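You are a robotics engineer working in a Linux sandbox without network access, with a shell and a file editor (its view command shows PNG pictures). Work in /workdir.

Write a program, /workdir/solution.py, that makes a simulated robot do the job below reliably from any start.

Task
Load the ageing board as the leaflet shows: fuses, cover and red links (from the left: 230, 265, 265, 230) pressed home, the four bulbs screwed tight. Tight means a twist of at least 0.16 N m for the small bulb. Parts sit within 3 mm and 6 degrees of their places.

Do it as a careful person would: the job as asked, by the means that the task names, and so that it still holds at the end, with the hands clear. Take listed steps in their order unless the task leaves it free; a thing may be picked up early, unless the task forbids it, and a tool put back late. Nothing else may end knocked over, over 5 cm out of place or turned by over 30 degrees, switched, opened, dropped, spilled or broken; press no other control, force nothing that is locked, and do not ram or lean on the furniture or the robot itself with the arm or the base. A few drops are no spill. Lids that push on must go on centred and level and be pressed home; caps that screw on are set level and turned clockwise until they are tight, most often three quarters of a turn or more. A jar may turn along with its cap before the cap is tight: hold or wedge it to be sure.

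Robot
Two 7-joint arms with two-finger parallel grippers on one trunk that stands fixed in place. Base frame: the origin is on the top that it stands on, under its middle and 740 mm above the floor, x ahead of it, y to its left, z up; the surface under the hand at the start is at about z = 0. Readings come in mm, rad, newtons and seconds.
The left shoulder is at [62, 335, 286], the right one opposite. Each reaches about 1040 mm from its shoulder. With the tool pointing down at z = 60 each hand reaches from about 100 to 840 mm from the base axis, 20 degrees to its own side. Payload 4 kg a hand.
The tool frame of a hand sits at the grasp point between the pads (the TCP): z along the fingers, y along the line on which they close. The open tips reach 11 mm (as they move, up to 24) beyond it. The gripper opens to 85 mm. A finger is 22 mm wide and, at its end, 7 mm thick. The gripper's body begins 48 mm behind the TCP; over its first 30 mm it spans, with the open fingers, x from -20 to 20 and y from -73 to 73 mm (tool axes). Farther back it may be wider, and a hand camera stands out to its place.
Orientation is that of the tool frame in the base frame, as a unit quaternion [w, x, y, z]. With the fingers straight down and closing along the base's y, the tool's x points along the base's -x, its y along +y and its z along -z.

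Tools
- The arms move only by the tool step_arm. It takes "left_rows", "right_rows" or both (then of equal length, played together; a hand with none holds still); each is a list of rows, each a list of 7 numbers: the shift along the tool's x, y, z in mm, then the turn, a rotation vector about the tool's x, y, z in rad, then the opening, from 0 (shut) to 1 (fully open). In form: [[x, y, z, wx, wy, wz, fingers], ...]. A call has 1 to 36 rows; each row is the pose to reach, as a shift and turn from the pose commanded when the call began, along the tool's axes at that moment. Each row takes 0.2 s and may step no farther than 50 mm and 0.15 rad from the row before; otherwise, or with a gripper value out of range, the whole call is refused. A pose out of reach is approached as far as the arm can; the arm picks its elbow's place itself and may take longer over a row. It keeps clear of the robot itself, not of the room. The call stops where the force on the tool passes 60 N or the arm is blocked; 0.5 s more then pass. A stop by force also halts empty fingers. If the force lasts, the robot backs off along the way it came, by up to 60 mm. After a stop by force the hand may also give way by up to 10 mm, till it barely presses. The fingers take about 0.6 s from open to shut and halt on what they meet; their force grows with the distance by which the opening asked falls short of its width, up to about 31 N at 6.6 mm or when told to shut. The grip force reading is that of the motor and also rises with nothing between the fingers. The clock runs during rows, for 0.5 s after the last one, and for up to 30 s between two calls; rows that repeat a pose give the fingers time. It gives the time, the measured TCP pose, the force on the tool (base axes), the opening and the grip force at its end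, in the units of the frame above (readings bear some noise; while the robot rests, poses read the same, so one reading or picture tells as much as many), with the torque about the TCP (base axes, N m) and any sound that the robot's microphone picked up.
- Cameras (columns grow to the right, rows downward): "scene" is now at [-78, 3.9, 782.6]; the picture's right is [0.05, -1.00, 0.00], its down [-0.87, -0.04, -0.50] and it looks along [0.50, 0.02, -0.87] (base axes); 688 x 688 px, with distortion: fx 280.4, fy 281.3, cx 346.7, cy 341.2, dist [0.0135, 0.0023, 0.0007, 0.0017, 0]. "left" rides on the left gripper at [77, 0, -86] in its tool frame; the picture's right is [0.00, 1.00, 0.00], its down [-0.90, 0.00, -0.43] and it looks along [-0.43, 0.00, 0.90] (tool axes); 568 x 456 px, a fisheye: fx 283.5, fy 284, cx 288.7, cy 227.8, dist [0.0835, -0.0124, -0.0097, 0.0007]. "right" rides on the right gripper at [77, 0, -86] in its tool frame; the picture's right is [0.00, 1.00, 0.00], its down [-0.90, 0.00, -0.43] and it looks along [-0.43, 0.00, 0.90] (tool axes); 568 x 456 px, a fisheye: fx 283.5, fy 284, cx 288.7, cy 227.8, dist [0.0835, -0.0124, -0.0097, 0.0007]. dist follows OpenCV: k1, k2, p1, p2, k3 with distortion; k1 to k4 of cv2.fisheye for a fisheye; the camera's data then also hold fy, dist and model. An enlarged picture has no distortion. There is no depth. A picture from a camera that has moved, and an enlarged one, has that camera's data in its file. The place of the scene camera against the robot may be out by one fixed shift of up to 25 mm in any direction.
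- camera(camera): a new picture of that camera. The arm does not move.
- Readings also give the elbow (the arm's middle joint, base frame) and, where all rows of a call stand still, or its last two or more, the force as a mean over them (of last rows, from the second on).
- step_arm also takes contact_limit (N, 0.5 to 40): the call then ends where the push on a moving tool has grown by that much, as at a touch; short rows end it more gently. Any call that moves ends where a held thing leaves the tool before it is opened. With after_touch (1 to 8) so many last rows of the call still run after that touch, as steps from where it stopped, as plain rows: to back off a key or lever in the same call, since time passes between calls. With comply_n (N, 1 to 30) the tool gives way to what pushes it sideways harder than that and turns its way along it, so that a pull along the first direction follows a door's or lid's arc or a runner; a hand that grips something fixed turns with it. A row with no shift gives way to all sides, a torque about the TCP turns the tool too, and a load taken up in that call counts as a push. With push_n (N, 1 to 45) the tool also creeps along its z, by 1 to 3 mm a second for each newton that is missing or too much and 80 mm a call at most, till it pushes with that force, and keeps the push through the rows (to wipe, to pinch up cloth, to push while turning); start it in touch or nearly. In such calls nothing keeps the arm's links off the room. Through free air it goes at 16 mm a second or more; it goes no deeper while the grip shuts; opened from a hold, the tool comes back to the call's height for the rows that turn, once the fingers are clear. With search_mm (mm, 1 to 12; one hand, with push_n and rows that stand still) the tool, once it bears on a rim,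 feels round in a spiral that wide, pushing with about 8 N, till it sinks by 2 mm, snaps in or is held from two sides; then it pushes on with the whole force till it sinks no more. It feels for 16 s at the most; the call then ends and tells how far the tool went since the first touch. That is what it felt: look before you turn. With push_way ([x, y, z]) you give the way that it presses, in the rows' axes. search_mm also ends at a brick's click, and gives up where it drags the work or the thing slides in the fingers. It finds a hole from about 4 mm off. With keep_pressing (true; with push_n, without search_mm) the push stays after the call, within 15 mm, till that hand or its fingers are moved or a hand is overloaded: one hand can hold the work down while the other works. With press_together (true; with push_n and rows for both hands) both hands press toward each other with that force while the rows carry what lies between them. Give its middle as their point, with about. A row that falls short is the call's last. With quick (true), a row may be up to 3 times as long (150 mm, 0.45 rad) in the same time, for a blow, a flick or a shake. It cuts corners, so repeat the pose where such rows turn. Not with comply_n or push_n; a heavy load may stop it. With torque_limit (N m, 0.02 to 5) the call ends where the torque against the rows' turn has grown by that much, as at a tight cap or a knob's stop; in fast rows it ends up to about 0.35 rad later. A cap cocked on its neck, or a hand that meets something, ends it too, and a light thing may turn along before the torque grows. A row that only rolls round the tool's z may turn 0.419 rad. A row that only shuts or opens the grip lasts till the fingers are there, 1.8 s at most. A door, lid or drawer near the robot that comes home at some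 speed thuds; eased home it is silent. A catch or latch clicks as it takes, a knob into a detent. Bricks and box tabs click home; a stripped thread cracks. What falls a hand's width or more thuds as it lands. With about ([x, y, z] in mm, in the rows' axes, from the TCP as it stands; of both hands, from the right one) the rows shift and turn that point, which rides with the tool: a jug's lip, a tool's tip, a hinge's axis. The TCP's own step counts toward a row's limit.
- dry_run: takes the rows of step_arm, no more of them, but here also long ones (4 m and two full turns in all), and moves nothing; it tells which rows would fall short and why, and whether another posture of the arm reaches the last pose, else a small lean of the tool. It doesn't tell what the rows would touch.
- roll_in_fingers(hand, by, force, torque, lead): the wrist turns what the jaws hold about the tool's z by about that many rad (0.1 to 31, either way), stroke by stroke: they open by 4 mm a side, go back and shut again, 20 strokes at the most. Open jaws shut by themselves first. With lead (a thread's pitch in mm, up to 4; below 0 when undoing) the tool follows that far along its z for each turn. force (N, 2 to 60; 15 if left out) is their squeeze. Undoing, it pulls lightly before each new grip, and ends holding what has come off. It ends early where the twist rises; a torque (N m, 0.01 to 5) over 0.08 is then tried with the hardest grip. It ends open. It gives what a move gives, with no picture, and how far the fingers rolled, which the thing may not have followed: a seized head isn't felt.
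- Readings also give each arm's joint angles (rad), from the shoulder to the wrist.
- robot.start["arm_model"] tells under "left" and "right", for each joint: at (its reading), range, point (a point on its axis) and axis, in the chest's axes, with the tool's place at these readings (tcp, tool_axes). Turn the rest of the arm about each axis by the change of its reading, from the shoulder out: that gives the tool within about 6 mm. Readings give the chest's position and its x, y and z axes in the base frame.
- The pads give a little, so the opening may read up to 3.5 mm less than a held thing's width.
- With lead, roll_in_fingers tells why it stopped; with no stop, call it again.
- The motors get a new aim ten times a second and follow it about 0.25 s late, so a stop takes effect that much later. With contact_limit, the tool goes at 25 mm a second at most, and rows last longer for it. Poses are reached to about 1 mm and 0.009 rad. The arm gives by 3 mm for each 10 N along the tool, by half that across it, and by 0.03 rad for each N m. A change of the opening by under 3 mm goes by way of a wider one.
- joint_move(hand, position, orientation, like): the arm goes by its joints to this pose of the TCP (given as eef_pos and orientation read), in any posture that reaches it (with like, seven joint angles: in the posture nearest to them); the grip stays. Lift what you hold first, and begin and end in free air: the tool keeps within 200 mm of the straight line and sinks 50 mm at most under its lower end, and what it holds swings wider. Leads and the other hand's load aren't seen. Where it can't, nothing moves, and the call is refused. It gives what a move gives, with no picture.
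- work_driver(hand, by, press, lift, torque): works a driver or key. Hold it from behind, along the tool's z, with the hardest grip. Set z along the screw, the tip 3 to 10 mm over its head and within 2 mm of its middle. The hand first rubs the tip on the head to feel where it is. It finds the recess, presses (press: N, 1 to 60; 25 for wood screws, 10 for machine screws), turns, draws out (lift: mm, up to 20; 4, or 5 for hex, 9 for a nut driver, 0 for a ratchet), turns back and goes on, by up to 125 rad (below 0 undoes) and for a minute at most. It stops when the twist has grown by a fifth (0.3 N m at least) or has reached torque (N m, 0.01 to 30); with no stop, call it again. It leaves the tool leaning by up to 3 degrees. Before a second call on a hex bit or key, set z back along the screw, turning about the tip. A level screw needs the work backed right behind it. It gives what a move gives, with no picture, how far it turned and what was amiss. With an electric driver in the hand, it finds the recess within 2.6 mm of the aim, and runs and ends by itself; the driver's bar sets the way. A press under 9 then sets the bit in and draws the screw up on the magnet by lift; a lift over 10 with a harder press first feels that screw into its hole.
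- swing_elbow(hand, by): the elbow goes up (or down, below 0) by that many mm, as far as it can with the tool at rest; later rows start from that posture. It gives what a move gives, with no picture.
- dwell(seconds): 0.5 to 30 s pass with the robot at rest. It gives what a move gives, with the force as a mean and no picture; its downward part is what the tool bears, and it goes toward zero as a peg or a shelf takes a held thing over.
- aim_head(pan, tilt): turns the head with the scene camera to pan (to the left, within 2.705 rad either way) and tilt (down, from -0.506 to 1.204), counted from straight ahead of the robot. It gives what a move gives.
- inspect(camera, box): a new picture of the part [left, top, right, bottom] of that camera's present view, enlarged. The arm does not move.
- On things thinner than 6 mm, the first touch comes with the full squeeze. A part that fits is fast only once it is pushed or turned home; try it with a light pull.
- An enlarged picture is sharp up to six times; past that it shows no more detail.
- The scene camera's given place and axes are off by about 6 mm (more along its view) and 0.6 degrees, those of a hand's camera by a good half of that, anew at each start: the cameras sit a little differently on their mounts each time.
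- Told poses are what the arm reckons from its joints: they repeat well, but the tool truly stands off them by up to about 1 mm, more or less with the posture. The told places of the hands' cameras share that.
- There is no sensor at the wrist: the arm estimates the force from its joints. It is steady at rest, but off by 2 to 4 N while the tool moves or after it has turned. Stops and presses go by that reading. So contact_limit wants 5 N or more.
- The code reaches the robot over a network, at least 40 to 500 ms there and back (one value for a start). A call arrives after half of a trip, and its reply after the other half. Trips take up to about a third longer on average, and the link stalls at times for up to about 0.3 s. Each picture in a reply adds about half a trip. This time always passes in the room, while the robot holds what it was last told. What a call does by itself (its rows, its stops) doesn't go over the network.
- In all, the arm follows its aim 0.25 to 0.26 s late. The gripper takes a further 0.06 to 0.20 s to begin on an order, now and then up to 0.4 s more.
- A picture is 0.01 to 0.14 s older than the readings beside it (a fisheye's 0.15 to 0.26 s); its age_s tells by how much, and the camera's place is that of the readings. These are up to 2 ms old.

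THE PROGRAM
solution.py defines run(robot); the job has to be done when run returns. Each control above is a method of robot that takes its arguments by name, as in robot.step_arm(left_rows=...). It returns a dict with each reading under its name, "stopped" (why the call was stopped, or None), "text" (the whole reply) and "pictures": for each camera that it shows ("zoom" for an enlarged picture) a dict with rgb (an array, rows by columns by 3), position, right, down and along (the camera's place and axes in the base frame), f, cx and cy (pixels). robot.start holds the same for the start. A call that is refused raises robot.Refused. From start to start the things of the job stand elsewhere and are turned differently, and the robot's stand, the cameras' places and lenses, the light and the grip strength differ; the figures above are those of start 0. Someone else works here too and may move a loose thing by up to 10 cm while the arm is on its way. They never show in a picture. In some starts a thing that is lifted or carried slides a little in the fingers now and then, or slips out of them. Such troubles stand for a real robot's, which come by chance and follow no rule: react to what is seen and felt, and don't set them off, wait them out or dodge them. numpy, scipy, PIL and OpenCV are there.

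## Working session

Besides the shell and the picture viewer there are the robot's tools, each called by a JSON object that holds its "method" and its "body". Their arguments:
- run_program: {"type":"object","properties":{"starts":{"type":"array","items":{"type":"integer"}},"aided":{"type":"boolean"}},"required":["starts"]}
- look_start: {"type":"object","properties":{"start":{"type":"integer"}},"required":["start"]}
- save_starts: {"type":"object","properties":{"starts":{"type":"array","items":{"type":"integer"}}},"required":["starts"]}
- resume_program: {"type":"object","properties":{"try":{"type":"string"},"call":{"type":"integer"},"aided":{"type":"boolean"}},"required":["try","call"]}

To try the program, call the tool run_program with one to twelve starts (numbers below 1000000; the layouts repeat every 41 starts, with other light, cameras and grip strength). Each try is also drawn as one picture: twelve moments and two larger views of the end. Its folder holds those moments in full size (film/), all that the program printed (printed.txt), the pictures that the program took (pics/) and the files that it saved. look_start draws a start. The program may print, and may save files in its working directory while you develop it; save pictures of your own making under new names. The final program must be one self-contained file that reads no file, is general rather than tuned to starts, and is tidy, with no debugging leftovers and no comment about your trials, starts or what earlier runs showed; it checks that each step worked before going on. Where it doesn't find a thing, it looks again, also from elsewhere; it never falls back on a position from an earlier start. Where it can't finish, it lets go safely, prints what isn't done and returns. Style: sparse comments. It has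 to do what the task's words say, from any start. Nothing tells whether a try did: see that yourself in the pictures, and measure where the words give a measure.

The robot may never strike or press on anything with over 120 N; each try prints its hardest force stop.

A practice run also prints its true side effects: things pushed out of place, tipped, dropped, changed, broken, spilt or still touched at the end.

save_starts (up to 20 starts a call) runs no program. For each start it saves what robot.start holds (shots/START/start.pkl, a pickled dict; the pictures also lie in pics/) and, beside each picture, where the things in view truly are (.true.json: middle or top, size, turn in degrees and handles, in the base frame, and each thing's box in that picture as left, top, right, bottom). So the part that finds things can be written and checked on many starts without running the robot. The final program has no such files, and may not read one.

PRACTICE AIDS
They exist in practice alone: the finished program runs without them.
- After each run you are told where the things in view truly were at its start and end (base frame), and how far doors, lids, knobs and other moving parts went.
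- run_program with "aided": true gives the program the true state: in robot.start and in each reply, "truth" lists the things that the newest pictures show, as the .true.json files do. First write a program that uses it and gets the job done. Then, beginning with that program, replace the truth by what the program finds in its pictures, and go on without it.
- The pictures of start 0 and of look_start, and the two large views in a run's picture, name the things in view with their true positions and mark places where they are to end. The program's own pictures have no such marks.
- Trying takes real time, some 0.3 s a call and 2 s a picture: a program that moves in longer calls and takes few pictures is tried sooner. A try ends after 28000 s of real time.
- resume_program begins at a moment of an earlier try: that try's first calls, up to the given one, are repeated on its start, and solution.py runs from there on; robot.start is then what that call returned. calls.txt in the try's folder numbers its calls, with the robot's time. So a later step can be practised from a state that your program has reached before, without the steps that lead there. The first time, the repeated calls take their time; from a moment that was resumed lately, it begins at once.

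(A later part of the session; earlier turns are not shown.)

{"method": "run_program", "body": {"starts": [75,61,66,102,104,108,109,110,111,112,113,114]}}

```text
start 75: the program ran to its end; ended at 2250 s after 711 calls; force stops 0; side effects: none; picture: runs/020_start75/film.png
truly, at the start (base frame, mm): cartridge fuse middle [310.0, -267.0, 5.0], turned 43.0 degrees; cartridge fuse middle [311.0, -477.0, 5.0], turned 20.0 degrees; cartridge fuse middle [393.0, -343.0, 5.0], turned -47.0 degrees; cartridge fuse middle [388.0, -398.0, 5.0], turned 120.0 degrees; red link plug middle [359.0, -222.0, 19.0], turned 115.0 degrees; red link plug middle [22.0, -237.0, 19.0], turned 179.0 degrees; red link plug middle [335.0, -365.0, 25.0], turned -91.0 degrees; red link plug middle [143.0, -482.0, 19.0], turned -8.0 degrees; small bulb middle [198.0, 240.0, 49.0], turned -90.0 degrees; small bulb middle [59.0, 217.0, 43.0], turned -177.0 degrees; small bulb middle [385.0, 255.0, 43.0], turned -180.0 degrees; small bulb middle [251.0, 136.0, 30.0], turned 120.0 degrees; clear fuse cover middle [312.0, 345.0, 20.0], turned 4.0 degrees; ageing leaflet middle [561.0, -157.0, 133.0], turned -89.0 degrees
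truly, at the end (base frame, mm): cartridge fuse middle [245.0, 40.0, 46.0], turned 90.0 degrees; cartridge fuse middle [245.0, -119.0, 46.0], turned 90.0 degrees; cartridge fuse middle [245.0, -40.0, 46.0], turned -90.0 degrees; cartridge fuse middle [245.0, -199.0, 46.0], turned 90.0 degrees; red link plug middle [187.0, -129.0, 52.0], turned 90.0 degrees; red link plug middle [187.0, -190.0, 52.0], turned -90.0 degrees; red link plug middle [546.0, 63.0, 7.0], turned -115.0 degrees; red link plug middle [187.0, -49.0, 52.0], turned 90.0 degrees; small bulb middle [198.0, 240.0, 49.0], turned -90.0 degrees; small bulb middle [59.0, 217.0, 43.0], turned -177.0 degrees; small bulb middle [385.0, 255.0, 43.0], turned -180.0 degrees; small bulb middle [249.0, 139.0, 30.0], turned 116.0 degrees; clear fuse cover middle [245.0, -80.0, 52.0], turned 90.0 degrees; ageing leaflet middle [562.0, -162.0, 133.0], turned -89.0 degrees; yellow lead middle [295.0, -681.0, 3.0]
truly, parts that move: brown carton right top flap turns from 90 (shut) to 0 (open) degrees: -0 at the start, -0 to -0 on the way, -0 at the end; brown carton right wall turns from 90 (shut) to 0 (open) degrees: 2 at the start, 2 to 2 on the way, 2 at the end
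cover: DROPPED
cover: the grip is not right
cover: the grip is not right
cover: it slipped out of the fingers
cover: the grip is not right
cover: it slipped out of the fingers
link: it slipped out of the fingers
link: the grip is not right
link: no hand can get at it
link: it is not where it was
link: DROPPED
link: it slipped out of the fingers
link: the grip is not right

start 61: the program ran to its end; ended at 1681 s after 491 calls; force stops 0; side effects: none; picture: runs/020_start61/film.png
truly, at the start (base frame, mm): cartridge fuse middle [375.0, -193.0, 5.0], turned 2.0 degrees; cartridge fuse middle [232.0, -418.0, 5.0], turned -64.0 degrees; cartridge fuse middle [379.0, -299.0, 5.0], turned -55.0 degrees; cartridge fuse middle [471.0, -256.0, 5.0], turned -25.0 degrees; red link plug middle [259.0, -304.0, 13.0], turned 57.0 degrees; red link plug middle [297.0, -452.0, 19.0], turned -13.0 degrees; red link plug middle [125.0, 18.0, 19.0], turned 90.0 degrees; red link plug middle [11.0, -163.0, 19.0], turned -172.0 degrees; small bulb middle [198.0, 290.0, 49.0], turned -90.0 degrees; small bulb middle [71.0, 127.0, 43.0], turned -145.0 degrees; small bulb middle [282.0, 290.0, 49.0], turned 10.0 degrees; small bulb middle [288.0, 159.0, 43.0], turned 13.0 degrees; clear fuse cover middle [365.0, 441.0, 20.0], turned 20.0 degrees; ageing leaflet middle [463.0, 77.0, 133.0], turned -87.0 degrees
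truly, at the end (base frame, mm): cartridge fuse middle [245.0, 11.0, 46.0], turned 90.0 degrees; cartridge fuse middle [245.0, 91.0, 46.0], turned -90.0 degrees; cartridge fuse middle [245.0, -70.0, 46.0], turned -90.0 degrees; cartridge fuse middle [245.0, -149.0, 46.0], turned -90.0 degrees; red link plug middle [187.0, 99.0, 52.0], turned 90.0 degrees; red link plug middle [187.0, 1.0, 52.0], turned 90.0 degrees; red link plug middle [187.0, -79.0, 53.0], turned 90.0 degrees; red link plug middle [187.0, -140.0, 53.0], turned -90.0 degrees; small bulb middle [307.0, 90.0, 81.0], turned -94.0 degrees; small bulb middle [307.0, -150.0, 81.0], turned -51.0 degrees; small bulb middle [307.0, -70.0, 81.0], turned 95.0 degrees; small bulb middle [307.0, 10.0, 81.0], turned -60.0 degrees; clear fuse cover middle [245.0, -30.0, 52.0], turned -90.0 degrees
truly, parts that move: brown carton right bottom flap turns from 90 (shut) to 0 (open) degrees: -0 at the start, -0 to -0 on the way, -0 at the end
fuse: it is not where it was
link: the grip is not right
link: DROPPED
bulb: DROPPED
bulb: DROPPED
the board is loaded

start 66: the program ran to its end; ended at 1752 s after 534 calls; force stops 0; side effects: none; picture: runs/020_start66/film.png
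truly, at the start (base frame, mm): cartridge fuse middle [341.0, -246.0, 11.0], turned 139.0 degrees; cartridge fuse middle [291.0, -381.0, 10.0], turned 108.0 degrees; cartridge fuse middle [413.0, -243.0, 5.0], turned -75.0 degrees; cartridge fuse middle [482.0, -409.0, 5.0], turned 2.0 degrees; red link plug middle [324.0, -452.0, 19.0], turned 131.0 degrees; red link plug middle [117.0, -244.0, 19.0], turned 69.0 degrees; red link plug middle [361.0, -281.0, 18.0], turned 13.0 degrees; red link plug middle [430.0, -129.0, 7.0], turned 108.0 degrees; small bulb middle [42.0, 216.0, 43.0], turned -179.0 degrees; small bulb middle [152.0, 169.0, 43.0], turned 20.0 degrees; small bulb middle [247.0, 290.0, 49.0], turned -81.0 degrees; small bulb middle [235.0, 165.0, 21.0], turned -111.0 degrees; clear fuse cover middle [385.0, 397.0, 20.0], turned 6.0 degrees; ageing leaflet middle [571.0, -150.0, 133.0], turned -92.0 degrees; yellow lead middle [345.0, -631.0, 3.0]
truly, at the end (base frame, mm): cartridge fuse middle [295.0, -151.0, 46.0], turned -90.0 degrees; cartridge fuse middle [295.0, -70.0, 46.0], turned -90.0 degrees; cartridge fuse middle [295.0, 91.0, 46.0], turned -90.0 degrees; cartridge fuse middle [295.0, 10.0, 46.0], turned -90.0 degrees; red link plug middle [237.0, -79.0, 52.0], turned -90.0 degrees; red link plug middle [237.0, 99.0, 52.0], turned 90.0 degrees; red link plug middle [237.0, -140.0, 52.0], turned 90.0 degrees; red link plug middle [237.0, 1.0, 52.0], turned -90.0 degrees; small bulb middle [357.0, -150.0, 81.0], turned 29.0 degrees; small bulb middle [357.0, 90.0, 81.0], turned 158.0 degrees; small bulb middle [357.0, 10.0, 81.0], turned 82.0 degrees; small bulb middle [357.0, -70.0, 81.0], turned 20.0 degrees; clear fuse cover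 middle [295.0, -30.0, 52.0], turned -90.0 degrees
truly, parts that move: brown carton right wall turns from 90 (shut) to 0 (open) degrees: 2 at the start, 2 to 2 on the way, 2 at the end; brown carton back wall turns from 90 (shut) to 0 (open) degrees: 178 at the start, 178 to 178 on the way, 178 at the end
fuse: no hand can get at it
fuse: no hand can get at it
fuse: DROPPED
link: the grip is not right
link: DROPPED
the board is loaded

start 102: the program ran to its end; ended at 775 s after 305 calls; force stops 0; side effects: none; picture: runs/020_start102/film.png
truly, at the start (base frame, mm): cartridge fuse middle [375.0, -193.0, 5.0], turned 2.0 degrees; cartridge fuse middle [232.0, -418.0, 5.0], turned -64.0 degrees; cartridge fuse middle [379.0, -299.0, 5.0], turned -55.0 degrees; cartridge fuse middle [471.0, -256.0, 5.0], turned -25.0 degrees; red link plug middle [259.0, -304.0, 13.0], turned 57.0 degrees; red link plug middle [297.0, -452.0, 19.0], turned -13.0 degrees; red link plug middle [125.0, 18.0, 19.0], turned 90.0 degrees; red link plug middle [11.0, -163.0, 19.0], turned -172.0 degrees; small bulb middle [198.0, 290.0, 49.0], turned -90.0 degrees; small bulb middle [71.0, 127.0, 43.0], turned -145.0 degrees; small bulb middle [282.0, 290.0, 49.0], turned 10.0 degrees; small bulb middle [288.0, 159.0, 43.0], turned 13.0 degrees; clear fuse cover middle [365.0, 441.0, 20.0], turned 20.0 degrees; ageing leaflet middle [463.0, 77.0, 133.0], turned -87.0 degrees
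truly, at the end (base frame, mm): cartridge fuse middle [245.0, -150.0, 46.0], turned 90.0 degrees; cartridge fuse middle [245.0, 91.0, 46.0], turned -90.0 degrees; cartridge fuse middle [245.0, -70.0, 46.0], turned -90.0 degrees; cartridge fuse middle [245.0, 11.0, 46.0], turned -90.0 degrees; red link plug middle [259.0, -304.0, 13.0], turned 57.0 degrees; red link plug middle [297.0, -452.0, 19.0], turned -13.0 degrees; red link plug middle [125.0, 18.0, 19.0], turned 90.0 degrees; red link plug middle [11.0, -163.0, 19.0], turned -172.0 degrees; small bulb middle [198.0, 290.0, 49.0], turned -90.0 degrees; small bulb middle [71.0, 127.0, 43.0], turned -145.0 degrees; small bulb middle [282.0, 290.0, 49.0], turned 10.0 degrees; small bulb middle [288.0, 159.0, 43.0], turned 13.0 degrees; clear fuse cover middle [424.0, 594.0, 20.0], turned 20.0 degrees
truly, parts that move: brown carton right wall turns from 90 (shut) to 0 (open) degrees: 2 at the start, 2 to 2 on the way, 2 at the end; brown carton right bottom flap turns from 90 (shut) to 0 (open) degrees: -0 at the start, -0 to -0 on the way, -0 at the end; brown carton right top flap turns from 90 (shut) to 0 (open) degrees: -0 at the start, -0 to -0 on the way, -0 at the end
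fuse: DROPPED
cover: DROPPED
cover: no hand can get at it
cover: no hand can get at it
cover: no hand can get at it
cover: no hand can get at it
cover: no hand can get at it
cover: no hand can get at it
cover: no hand can get at it
cover: no hand can get at it
cover: no hand can get at it
cover: no hand can get at it
cover: no hand can get at it
cover: no hand can get at it
cover: no hand can get at it
cover: no hand can get at it
cover: no hand can get at it
cover: no hand can get at it
cover: no hand can get at it
cover: no hand can get at it
cover: no hand can get at it
cover: no hand can get at it
cover: no hand can get at it
not done: 1 x cover, 4 x link, 4 x bulb

start 104: the program ran to its end; ended at 1743 s after 559 calls; force stops 0; side effects: none; picture: runs/020_start104/film.png
truly, at the start (base frame, mm): cartridge fuse middle [314.0, -291.0, 11.0], turned -77.0 degrees; cartridge fuse middle [171.0, -442.0, 5.0], turned -121.0 degrees; cartridge fuse middle [430.0, -296.0, 5.0], turned 72.0 degrees; cartridge fuse middle [355.0, -295.0, 11.0], turned -101.0 degrees; red link plug middle [181.0, -167.0, 19.0], turned -69.0 degrees; red link plug middle [524.0, -287.0, 19.0], turned -97.0 degrees; red link plug middle [176.0, -33.0, 7.0], turned 33.0 degrees; red link plug middle [95.0, -65.0, 19.0], turned 3.0 degrees; small bulb middle [87.0, 230.0, 43.0], turned 81.0 degrees; small bulb middle [161.0, 172.0, 43.0], turned 8.0 degrees; small bulb middle [339.0, 243.0, 49.0], turned 160.0 degrees; small bulb middle [345.0, 159.0, 43.0], turned -28.0 degrees; clear fuse cover middle [399.0, 422.0, 20.0], turned -167.0 degrees; ageing leaflet middle [581.0, -8.0, 133.0], turned -103.0 degrees
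truly, at the end (base frame, mm): cartridge fuse middle [295.0, 91.0, 46.0], turned -90.0 degrees; cartridge fuse middle [295.0, -69.0, 46.0], turned 90.0 degrees; cartridge fuse middle [295.0, 11.0, 46.0], turned 90.0 degrees; cartridge fuse middle [295.0, -151.0, 46.0], turned -90.0 degrees; red link plug middle [237.0, 1.0, 52.0], turned 90.0 degrees; red link plug middle [237.0, 99.0, 52.0], turned 90.0 degrees; red link plug middle [237.0, -79.0, 52.0], turned 90.0 degrees; red link plug middle [237.0, -140.0, 52.0], turned 90.0 degrees; small bulb middle [357.0, -150.0, 81.0], turned -155.0 degrees; small bulb middle [357.0, -70.0, 81.0], turned 138.0 degrees; small bulb middle [357.0, 10.0, 81.0], turned -73.0 degrees; small bulb middle [357.0, 90.0, 81.0], turned 152.0 degrees; clear fuse cover middle [295.0, -30.0, 52.0], turned -90.0 degrees
truly, parts that move: brown carton right wall turns from 90 (shut) to 0 (open) degrees: 2 at the start, 2 to 2 on the way, 2 at the end; brown carton back wall turns from 90 (shut) to 0 (open) degrees: 178 at the start, 178 to 178 on the way, 178 at the end
fuse: the fingers met something
fuse: the fingers met something
fuse: DROPPED
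cover: DROPPED
link: it is not where it was
link: DROPPED
bulb: DROPPED
bulb: DROPPED
the board is loaded

start 108: the program ran to its end; ended at 1823 s after 539 calls; force stops 0; side effects: none; picture: runs/020_start108/film.png
truly, at the start (base frame, mm): cartridge fuse middle [212.0, -306.0, 11.0], turned 85.0 degrees; cartridge fuse middle [262.0, -331.0, 11.0], turned -98.0 degrees; cartridge fuse middle [327.0, -282.0, 5.0], turned -168.0 degrees; cartridge fuse middle [452.0, -361.0, 5.0], turned 41.0 degrees; red link plug middle [109.0, -31.0, 19.0], turned 108.0 degrees; red link plug middle [256.0, -510.0, 19.0], turned 144.0 degrees; red link plug middle [389.0, -292.0, 19.0], turned -71.0 degrees; red link plug middle [347.0, -330.0, 12.0], turned 167.0 degrees; small bulb middle [44.0, 177.0, 43.0], turned -30.0 degrees; small bulb middle [80.0, 66.0, 43.0], turned 47.0 degrees; small bulb middle [239.0, 240.0, 49.0], turned 107.0 degrees; small bulb middle [208.0, 119.0, 20.0], turned 92.0 degrees; clear fuse cover middle [288.0, 325.0, 20.0], turned 0.0 degrees; ageing leaflet middle [516.0, -29.0, 133.0], turned -99.0 degrees; yellow lead middle [295.0, -681.0, 3.0]
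truly, at the end (base frame, mm): cartridge fuse middle [245.0, 39.0, 46.0], turned 90.0 degrees; cartridge fuse middle [245.0, -120.0, 46.0], turned -90.0 degrees; cartridge fuse middle [245.0, -40.0, 46.0], turned -90.0 degrees; cartridge fuse middle [245.0, -201.0, 46.0], turned 90.0 degrees; red link plug middle [187.0, -190.0, 52.0], turned 90.0 degrees; red link plug middle [187.0, -129.0, 53.0], turned -90.0 degrees; red link plug middle [187.0, -49.0, 53.0], turned 90.0 degrees; red link plug middle [187.0, 50.0, 52.0], turned -90.0 degrees; small bulb middle [307.0, -40.0, 81.0], turned 37.0 degrees; small bulb middle [307.0, -200.0, 81.0], turned 102.0 degrees; small bulb middle [307.0, -120.0, 81.0], turned 139.0 degrees; small bulb middle [307.0, 40.0, 81.0], turned -77.0 degrees; clear fuse cover middle [245.0, -80.0, 52.0], turned 90.0 degrees
truly, parts that move: brown carton right wall turns from 90 (shut) to 0 (open) degrees: 2 at the start, 2 to 2 on the way, 2 at the end; brown carton back wall turns from 90 (shut) to 0 (open) degrees: 178 at the start, 178 to 178 on the way, 178 at the end
fuse: DROPPED
cover: DROPPED
bulb: it is not where it was
bulb: DROPPED
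bulb: DROPPED
the board is loaded

start 109: the program ran to its end; ended at 1498 s after 485 calls; force stops 0; side effects: none; picture: runs/020_start109/film.png
truly, at the start (base frame, mm): cartridge fuse middle [336.0, -296.0, 11.0], turned -48.0 degrees; cartridge fuse middle [396.0, -481.0, 5.0], turned -114.0 degrees; cartridge fuse middle [417.0, -273.0, 5.0], turned -78.0 degrees; cartridge fuse middle [435.0, -403.0, 5.0], turned -64.0 degrees; red link plug middle [463.0, -72.0, 19.0], turned 112.0 degrees; red link plug middle [473.0, -239.0, 19.0], turned -86.0 degrees; red link plug middle [117.0, -99.0, 19.0], turned 102.0 degrees; red link plug middle [76.0, -212.0, 19.0], turned -123.0 degrees; small bulb middle [248.0, 240.0, 49.0], turned -90.0 degrees; small bulb middle [131.0, 151.0, 43.0], turned -95.0 degrees; small bulb middle [332.0, 240.0, 49.0], turned 10.0 degrees; small bulb middle [270.0, 116.0, 43.0], turned 154.0 degrees; clear fuse cover middle [376.0, 330.0, 20.0], turned 8.0 degrees; ageing leaflet middle [607.0, -81.0, 133.0], turned -94.0 degrees
truly, at the end (base frame, mm): cartridge fuse middle [295.0, -119.0, 46.0], turned -90.0 degrees; cartridge fuse middle [295.0, -200.0, 46.0], turned -90.0 degrees; cartridge fuse middle [295.0, -39.0, 46.0], turned -90.0 degrees; cartridge fuse middle [295.0, 41.0, 46.0], turned -90.0 degrees; red link plug middle [237.0, 50.0, 52.0], turned 90.0 degrees; red link plug middle [237.0, -49.0, 52.0], turned -90.0 degrees; red link plug middle [237.0, -129.0, 52.0], turned -90.0 degrees; red link plug middle [237.0, -191.0, 52.0], turned -90.0 degrees; small bulb middle [357.0, -40.0, 81.0], turned 7.0 degrees; small bulb middle [357.0, 40.0, 81.0], turned -85.0 degrees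; small bulb middle [357.0, -120.0, 81.0], turned 144.0 degrees; small bulb middle [357.0, -200.0, 81.0], turned -31.0 degrees; clear fuse cover middle [295.0, -80.0, 52.0], turned -90.0 degrees
truly, parts that move: brown carton right bottom flap turns from 90 (shut) to 0 (open) degrees: -0 at the start, -0 to -0 on the way, -0 at the end; brown carton back bottom flap turns from 90 (shut) to 0 (open) degrees: 0 at the start, 0 to 0 on the way, 0 at the end; brown carton right wall turns from 90 (shut) to 0 (open) degrees: 2 at the start, 2 to 2 on the way, 2 at the end
cover: DROPPED
link: DROPPED
bulb: DROPPED
bulb: DROPPED
the board is loaded

start 110: the program ran to its end; ended at 1740 s after 551 calls; force stops 0; side effects: none; picture: runs/020_start110/film.png
truly, at the start (base frame, mm): cartridge fuse middle [250.0, -127.0, 5.0], turned -150.0 degrees; cartridge fuse middle [264.0, -274.0, 11.0], turned 128.0 degrees; cartridge fuse middle [317.0, -176.0, 11.0], turned -2.0 degrees; cartridge fuse middle [388.0, -227.0, 11.0], turned 138.0 degrees; red link plug middle [191.0, -100.0, 19.0], turned 86.0 degrees; red link plug middle [234.0, -182.0, 26.0], turned -145.0 degrees; red link plug middle [43.0, -217.0, 19.0], turned 166.0 degrees; red link plug middle [93.0, -4.0, 19.0], turned 120.0 degrees; small bulb middle [210.0, 408.0, 43.0], turned 101.0 degrees; small bulb middle [248.0, 310.0, 49.0], turned -40.0 degrees; small bulb middle [310.0, 477.0, 23.0], turned -10.0 degrees; small bulb middle [342.0, 342.0, 49.0], turned 54.0 degrees; clear fuse cover middle [497.0, 514.0, 20.0], turned -1.0 degrees; ageing leaflet middle [600.0, -21.0, 133.0], turned -98.0 degrees
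truly, at the end (base frame, mm): cartridge fuse middle [295.0, 110.0, 46.0], turned -90.0 degrees; cartridge fuse middle [295.0, -51.0, 46.0], turned -90.0 degrees; cartridge fuse middle [295.0, 30.0, 46.0], turned -90.0 degrees; cartridge fuse middle [295.0, 189.0, 46.0], turned -90.0 degrees; red link plug middle [191.0, -100.0, 19.0], turned 86.0 degrees; red link plug middle [234.0, -182.0, 26.0], turned -145.0 degrees; red link plug middle [43.0, -217.0, 19.0], turned 166.0 degrees; red link plug middle [93.0, -4.0, 19.0], turned 120.0 degrees; small bulb middle [210.0, 408.0, 43.0], turned 101.0 degrees; small bulb middle [244.0, 310.0, 49.0], turned -40.0 degrees; small bulb middle [311.0, 472.0, 20.0], turned 9.0 degrees; small bulb middle [586.0, 315.0, 23.0], turned 166.0 degrees; clear fuse cover middle [455.0, 339.0, 18.0], turned 90.0 degrees
fuse: DROPPED
cover: DROPPED
not done: 1 x cover, 4 x link, 4 x bulb

start 111: the program ran to its end; ended at 1849 s after 593 calls; force stops 0; side effects: none; picture: runs/020_start111/film.png
truly, at the start (base frame, mm): cartridge fuse middle [261.0, -286.0, 11.0], turned -91.0 degrees; cartridge fuse middle [256.0, -348.0, 11.0], turned -106.0 degrees; cartridge fuse middle [470.0, -154.0, 5.0], turned 82.0 degrees; cartridge fuse middle [439.0, -355.0, 5.0], turned -40.0 degrees; red link plug middle [140.0, -15.0, 19.0], turned 96.0 degrees; red link plug middle [173.0, -376.0, 15.0], turned 1.0 degrees; red link plug middle [135.0, -94.0, 19.0], turned -72.0 degrees; red link plug middle [162.0, -216.0, 19.0], turned -160.0 degrees; small bulb middle [248.0, 290.0, 49.0], turned -90.0 degrees; small bulb middle [129.0, 145.0, 43.0], turned -117.0 degrees; small bulb middle [447.0, 280.0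, 43.0], turned -104.0 degrees; small bulb middle [290.0, 195.0, 49.0], turned 134.0 degrees; clear fuse cover middle [280.0, 383.0, 20.0], turned -6.0 degrees; ageing leaflet middle [612.0, -38.0, 133.0], turned -85.0 degrees; yellow lead middle [345.0, -631.0, 3.0]
truly, at the end (base frame, mm): cartridge fuse middle [295.0, 89.0, 46.0], turned -90.0 degrees; cartridge fuse middle [295.0, 9.0, 46.0], turned -90.0 degrees; cartridge fuse middle [295.0, -69.0, 46.0], turned 90.0 degrees; cartridge fuse middle [295.0, -149.0, 46.0], turned -90.0 degrees; red link plug middle [237.0, -140.0, 52.0], turned 90.0 degrees; red link plug middle [237.0, 1.0, 52.0], turned 90.0 degrees; red link plug middle [237.0, -80.0, 52.0], turned -90.0 degrees; red link plug middle [237.0, 99.0, 52.0], turned 90.0 degrees; small bulb middle [357.0, 90.0, 81.0], turned 170.0 degrees; small bulb middle [357.0, -150.0, 81.0], turned 119.0 degrees; small bulb middle [357.0, -70.0, 81.0], turned 170.0 degrees; small bulb middle [357.0, 10.0, 81.0], turned -89.0 degrees; clear fuse cover middle [295.0, -30.0, 52.0], turned 90.0 degrees
truly, parts that move: brown carton right bottom flap turns from 90 (shut) to 0 (open) degrees: -0 at the start, -0 to -0 on the way, -0 at the end; brown carton back bottom flap turns from 90 (shut) to 0 (open) degrees: 0 at the start, 0 to 0 on the way, 0 at the end
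fuse: the fingers met something
fuse: DROPPED
fuse: it is not where it was
cover: DROPPED
cover: the grip is not right
cover: it slipped out of the fingers
cover: the grip is not right
cover: the grip is not right
link: DROPPED
bulb: DROPPED
bulb: DROPPED
the board is loaded

start 112: the program ran to its end; ended at 1178 s after 425 calls; force stops 0; side effects: none; picture: runs/020_start112/film.png
truly, at the start (base frame, mm): cartridge fuse middle [301.0, -268.0, 11.0], turned -89.0 degrees; cartridge fuse middle [305.0, -314.0, 11.0], turned 149.0 degrees; cartridge fuse middle [358.0, -213.0, 5.0], turned 11.0 degrees; cartridge fuse middle [411.0, -338.0, 8.0], turned 25.0 degrees; red link plug middle [103.0, -49.0, 19.0], turned -150.0 degrees; red link plug middle [520.0, -215.0, 19.0], turned -53.0 degrees; red link plug middle [570.0, -229.0, 19.0], turned -148.0 degrees; red link plug middle [436.0, -417.0, 19.0], turned 148.0 degrees; small bulb middle [200.0, 297.0, 43.0], turned -4.0 degrees; small bulb middle [160.0, 115.0, 43.0], turned 85.0 degrees; small bulb middle [332.0, 290.0, 49.0], turned 10.0 degrees; small bulb middle [238.0, 162.0, 20.0], turned 105.0 degrees; clear fuse cover middle [289.0, 428.0, 20.0], turned -150.0 degrees; ageing leaflet middle [575.0, 54.0, 133.0], turned -89.0 degrees
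truly, at the end (base frame, mm): cartridge fuse middle [295.0, -70.0, 46.0], turned -90.0 degrees; cartridge fuse middle [295.0, -149.0, 46.0], turned -90.0 degrees; cartridge fuse middle [295.0, 89.0, 46.0], turned 90.0 degrees; cartridge fuse middle [295.0, 11.0, 46.0], turned 90.0 degrees; red link plug middle [237.0, 0.0, 52.0], turned -90.0 degrees; red link plug middle [237.0, -79.0, 52.0], turned 90.0 degrees; red link plug middle [237.0, 100.0, 52.0], turned -90.0 degrees; red link plug middle [237.0, -140.0, 52.0], turned -90.0 degrees; small bulb middle [357.0, -150.0, 81.0], turned 148.0 degrees; small bulb middle [357.0, 90.0, 81.0], turned -173.0 degrees; small bulb middle [357.0, 10.0, 81.0], turned -136.0 degrees; small bulb middle [357.0, -70.0, 81.0], turned -129.0 degrees; clear fuse cover middle [295.0, -30.0, 52.0], turned 90.0 degrees
fuse: it is not where it was
cover: DROPPED
bulb: DROPPED
the board is loaded

start 113: the program ran to its end; ended at 2475 s after 716 calls; force stops 0; side effects: none; picture: runs/020_start113/film.png
truly, at the start (base frame, mm): cartridge fuse middle [358.0, -305.0, 11.0], turned -64.0 degrees; cartridge fuse middle [243.0, -426.0, 5.0], turned -8.0 degrees; cartridge fuse middle [448.0, -229.0, 5.0], turned -140.0 degrees; cartridge fuse middle [401.0, -436.0, 5.0], turned 121.0 degrees; red link plug middle [149.0, -60.0, 19.0], turned 4.0 degrees; red link plug middle [456.0, -175.0, 19.0], turned 135.0 degrees; red link plug middle [180.0, -171.0, 19.0], turned -60.0 degrees; red link plug middle [305.0, -222.0, 11.0], turned -148.0 degrees; small bulb middle [248.0, 290.0, 49.0], turned -90.0 degrees; small bulb middle [102.0, 100.0, 43.0], turned 70.0 degrees; small bulb middle [332.0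, 290.0, 49.0], turned 10.0 degrees; small bulb middle [292.0, 159.0, 40.0], turned -76.0 degrees; clear fuse cover middle [418.0, 390.0, 20.0], turned -3.0 degrees; ageing leaflet middle [596.0, -56.0, 133.0], turned -92.0 degrees; yellow lead middle [345.0, -631.0, 3.0]
truly, at the end (base frame, mm): cartridge fuse middle [295.0, 11.0, 46.0], turned 90.0 degrees; cartridge fuse middle [295.0, -69.0, 46.0], turned 90.0 degrees; cartridge fuse middle [295.0, -149.0, 46.0], turned -90.0 degrees; cartridge fuse middle [295.0, 91.0, 46.0], turned 90.0 degrees; red link plug middle [237.0, -79.0, 53.0], turned -90.0 degrees; red link plug middle [237.0, 99.0, 52.0], turned -90.0 degrees; red link plug middle [237.0, 1.0, 52.0], turned -90.0 degrees; red link plug middle [237.0, -141.0, 52.0], turned -90.0 degrees; small bulb middle [357.0, -150.0, 81.0], turned 86.0 degrees; small bulb middle [500.0, -1.0, 42.0], turned -96.0 degrees; small bulb middle [357.0, 90.0, 81.0], turned 176.0 degrees; small bulb middle [357.0, 10.0, 81.0], turned 111.0 degrees; clear fuse cover middle [295.0, -30.0, 52.0], turned 90.0 degrees; ageing leaflet middle [597.0, -57.0, 133.0], turned -92.0 degrees
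truly, parts that move: brown carton right wall turns from 90 (shut) to 0 (open) degrees: 2 at the start, 2 to 2 on the way, 2 at the end; brown carton right top flap turns from 90 (shut) to 0 (open) degrees: -0 at the start, -0 to -0 on the way, -0 at the end
cover: DROPPED
cover: it is not where it was
cover: the grip is not right
cover: the grip is not right
link: DROPPED
bulb: DROPPED
bulb: it is not where it was
bulb: DROPPED
bulb: the grip is not right
bulb: it slipped out of the fingers

start 114: the program ran to its end; ended at 2405 s after 601 calls; force stops 0; side effects: none; picture: runs/020_start114/film.png
truly, at the start (base frame, mm): cartridge fuse middle [352.0, -255.0, 11.0], turned -116.0 degrees; cartridge fuse middle [415.0, -419.0, 5.0], turned 77.0 degrees; cartridge fuse middle [498.0, -318.0, 5.0], turned -73.0 degrees; cartridge fuse middle [492.0, -258.0, 5.0], turned 115.0 degrees; red link plug middle [252.0, -229.0, 10.0], turned 130.0 degrees; red link plug middle [105.0, -55.0, 19.0], turned -170.0 degrees; red link plug middle [294.0, -413.0, 19.0], turned 85.0 degrees; red link plug middle [140.0, -343.0, 19.0], turned -155.0 degrees; small bulb middle [272.0, 266.0, 49.0], turned -50.0 degrees; small bulb middle [239.0, 159.0, 43.0], turned 114.0 degrees; small bulb middle [420.0, 254.0, 43.0], turned 139.0 degrees; small bulb middle [397.0, 165.0, 43.0], turned 18.0 degrees; clear fuse cover middle [482.0, 380.0, 20.0], turned -177.0 degrees; ageing leaflet middle [603.0, 13.0, 133.0], turned -94.0 degrees
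truly, at the end (base frame, mm): cartridge fuse middle [358.0, -154.0, 55.0], turned -91.0 degrees; cartridge fuse middle [295.0, -151.0, 46.0], turned 90.0 degrees; cartridge fuse middle [295.0, 90.0, 46.0], turned -90.0 degrees; cartridge fuse middle [295.0, 11.0, 46.0], turned -90.0 degrees; red link plug middle [252.0, -229.0, 10.0], turned 130.0 degrees; red link plug middle [105.0, -55.0, 19.0], turned -170.0 degrees; red link plug middle [294.0, -413.0, 19.0], turned 85.0 degrees; red link plug middle [140.0, -343.0, 19.0], turned -155.0 degrees; small bulb middle [272.0, 266.0, 49.0], turned -50.0 degrees; small bulb middle [239.0, 159.0, 43.0], turned 114.0 degrees; small bulb middle [420.0, 254.0, 43.0], turned 139.0 degrees; small bulb middle [397.0, 165.0, 43.0], turned 18.0 degrees; clear fuse cover middle [482.0, 380.0, 20.0], turned -177.0 degrees; ageing leaflet middle [603.0, 13.0, 133.0], turned -94.0 degrees
truly, parts that move: brown carton right wall turns from 90 (shut) to 0 (open) degrees: 2 at the start, 2 to 2 on the way, 2 at the end; brown carton back wall turns from 90 (shut) to 0 (open) degrees: 178 at the start, 178 to 178 on the way, 178 at the end
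fuse: it is not where it was
fuse: DROPPED
fuse: none is found
fuse: none is found
fuse: none is found
fuse: none is found
fuse: none is found
fuse: none is found
fuse: none is found
```

```bash
cd /workdir && cp -r src keep/src_020 && wc -l src/*.py && cat build.py && ls
```

```text
  189 src/a_core.py
  124 src/b_models.py
   78 src/c_view.py
  218 src/d_fit.py
  267 src/e_parts.py
  282 src/f_arm.py
  218 src/g_bench.py
  149 src/h_plan.py
  366 src/i_job.py
 1891 total
import glob,sys
src=''.join(open(f).read() for f in sorted(glob.glob('/workdir/src/*.py'))).rstrip()+'\n'
open('/workdir/sol.py','w').write(src)
if len(sys.argv)>1:
    open('/workdir/solution.py','w').write(src+''.join('\n\n'+open(f'/workdir/dev/{a}.py').read() for a in sys.argv[1:] if a!='final'))
build.py
cpu.py
dev
e_tmp.py
ed.py
ev.sh
g.sh
keep
mont.py
n.sh
pics
rigs.json
runs
shots
show.py
sol.py
solution.py
src
start0
truth.py
v
vv.py
```

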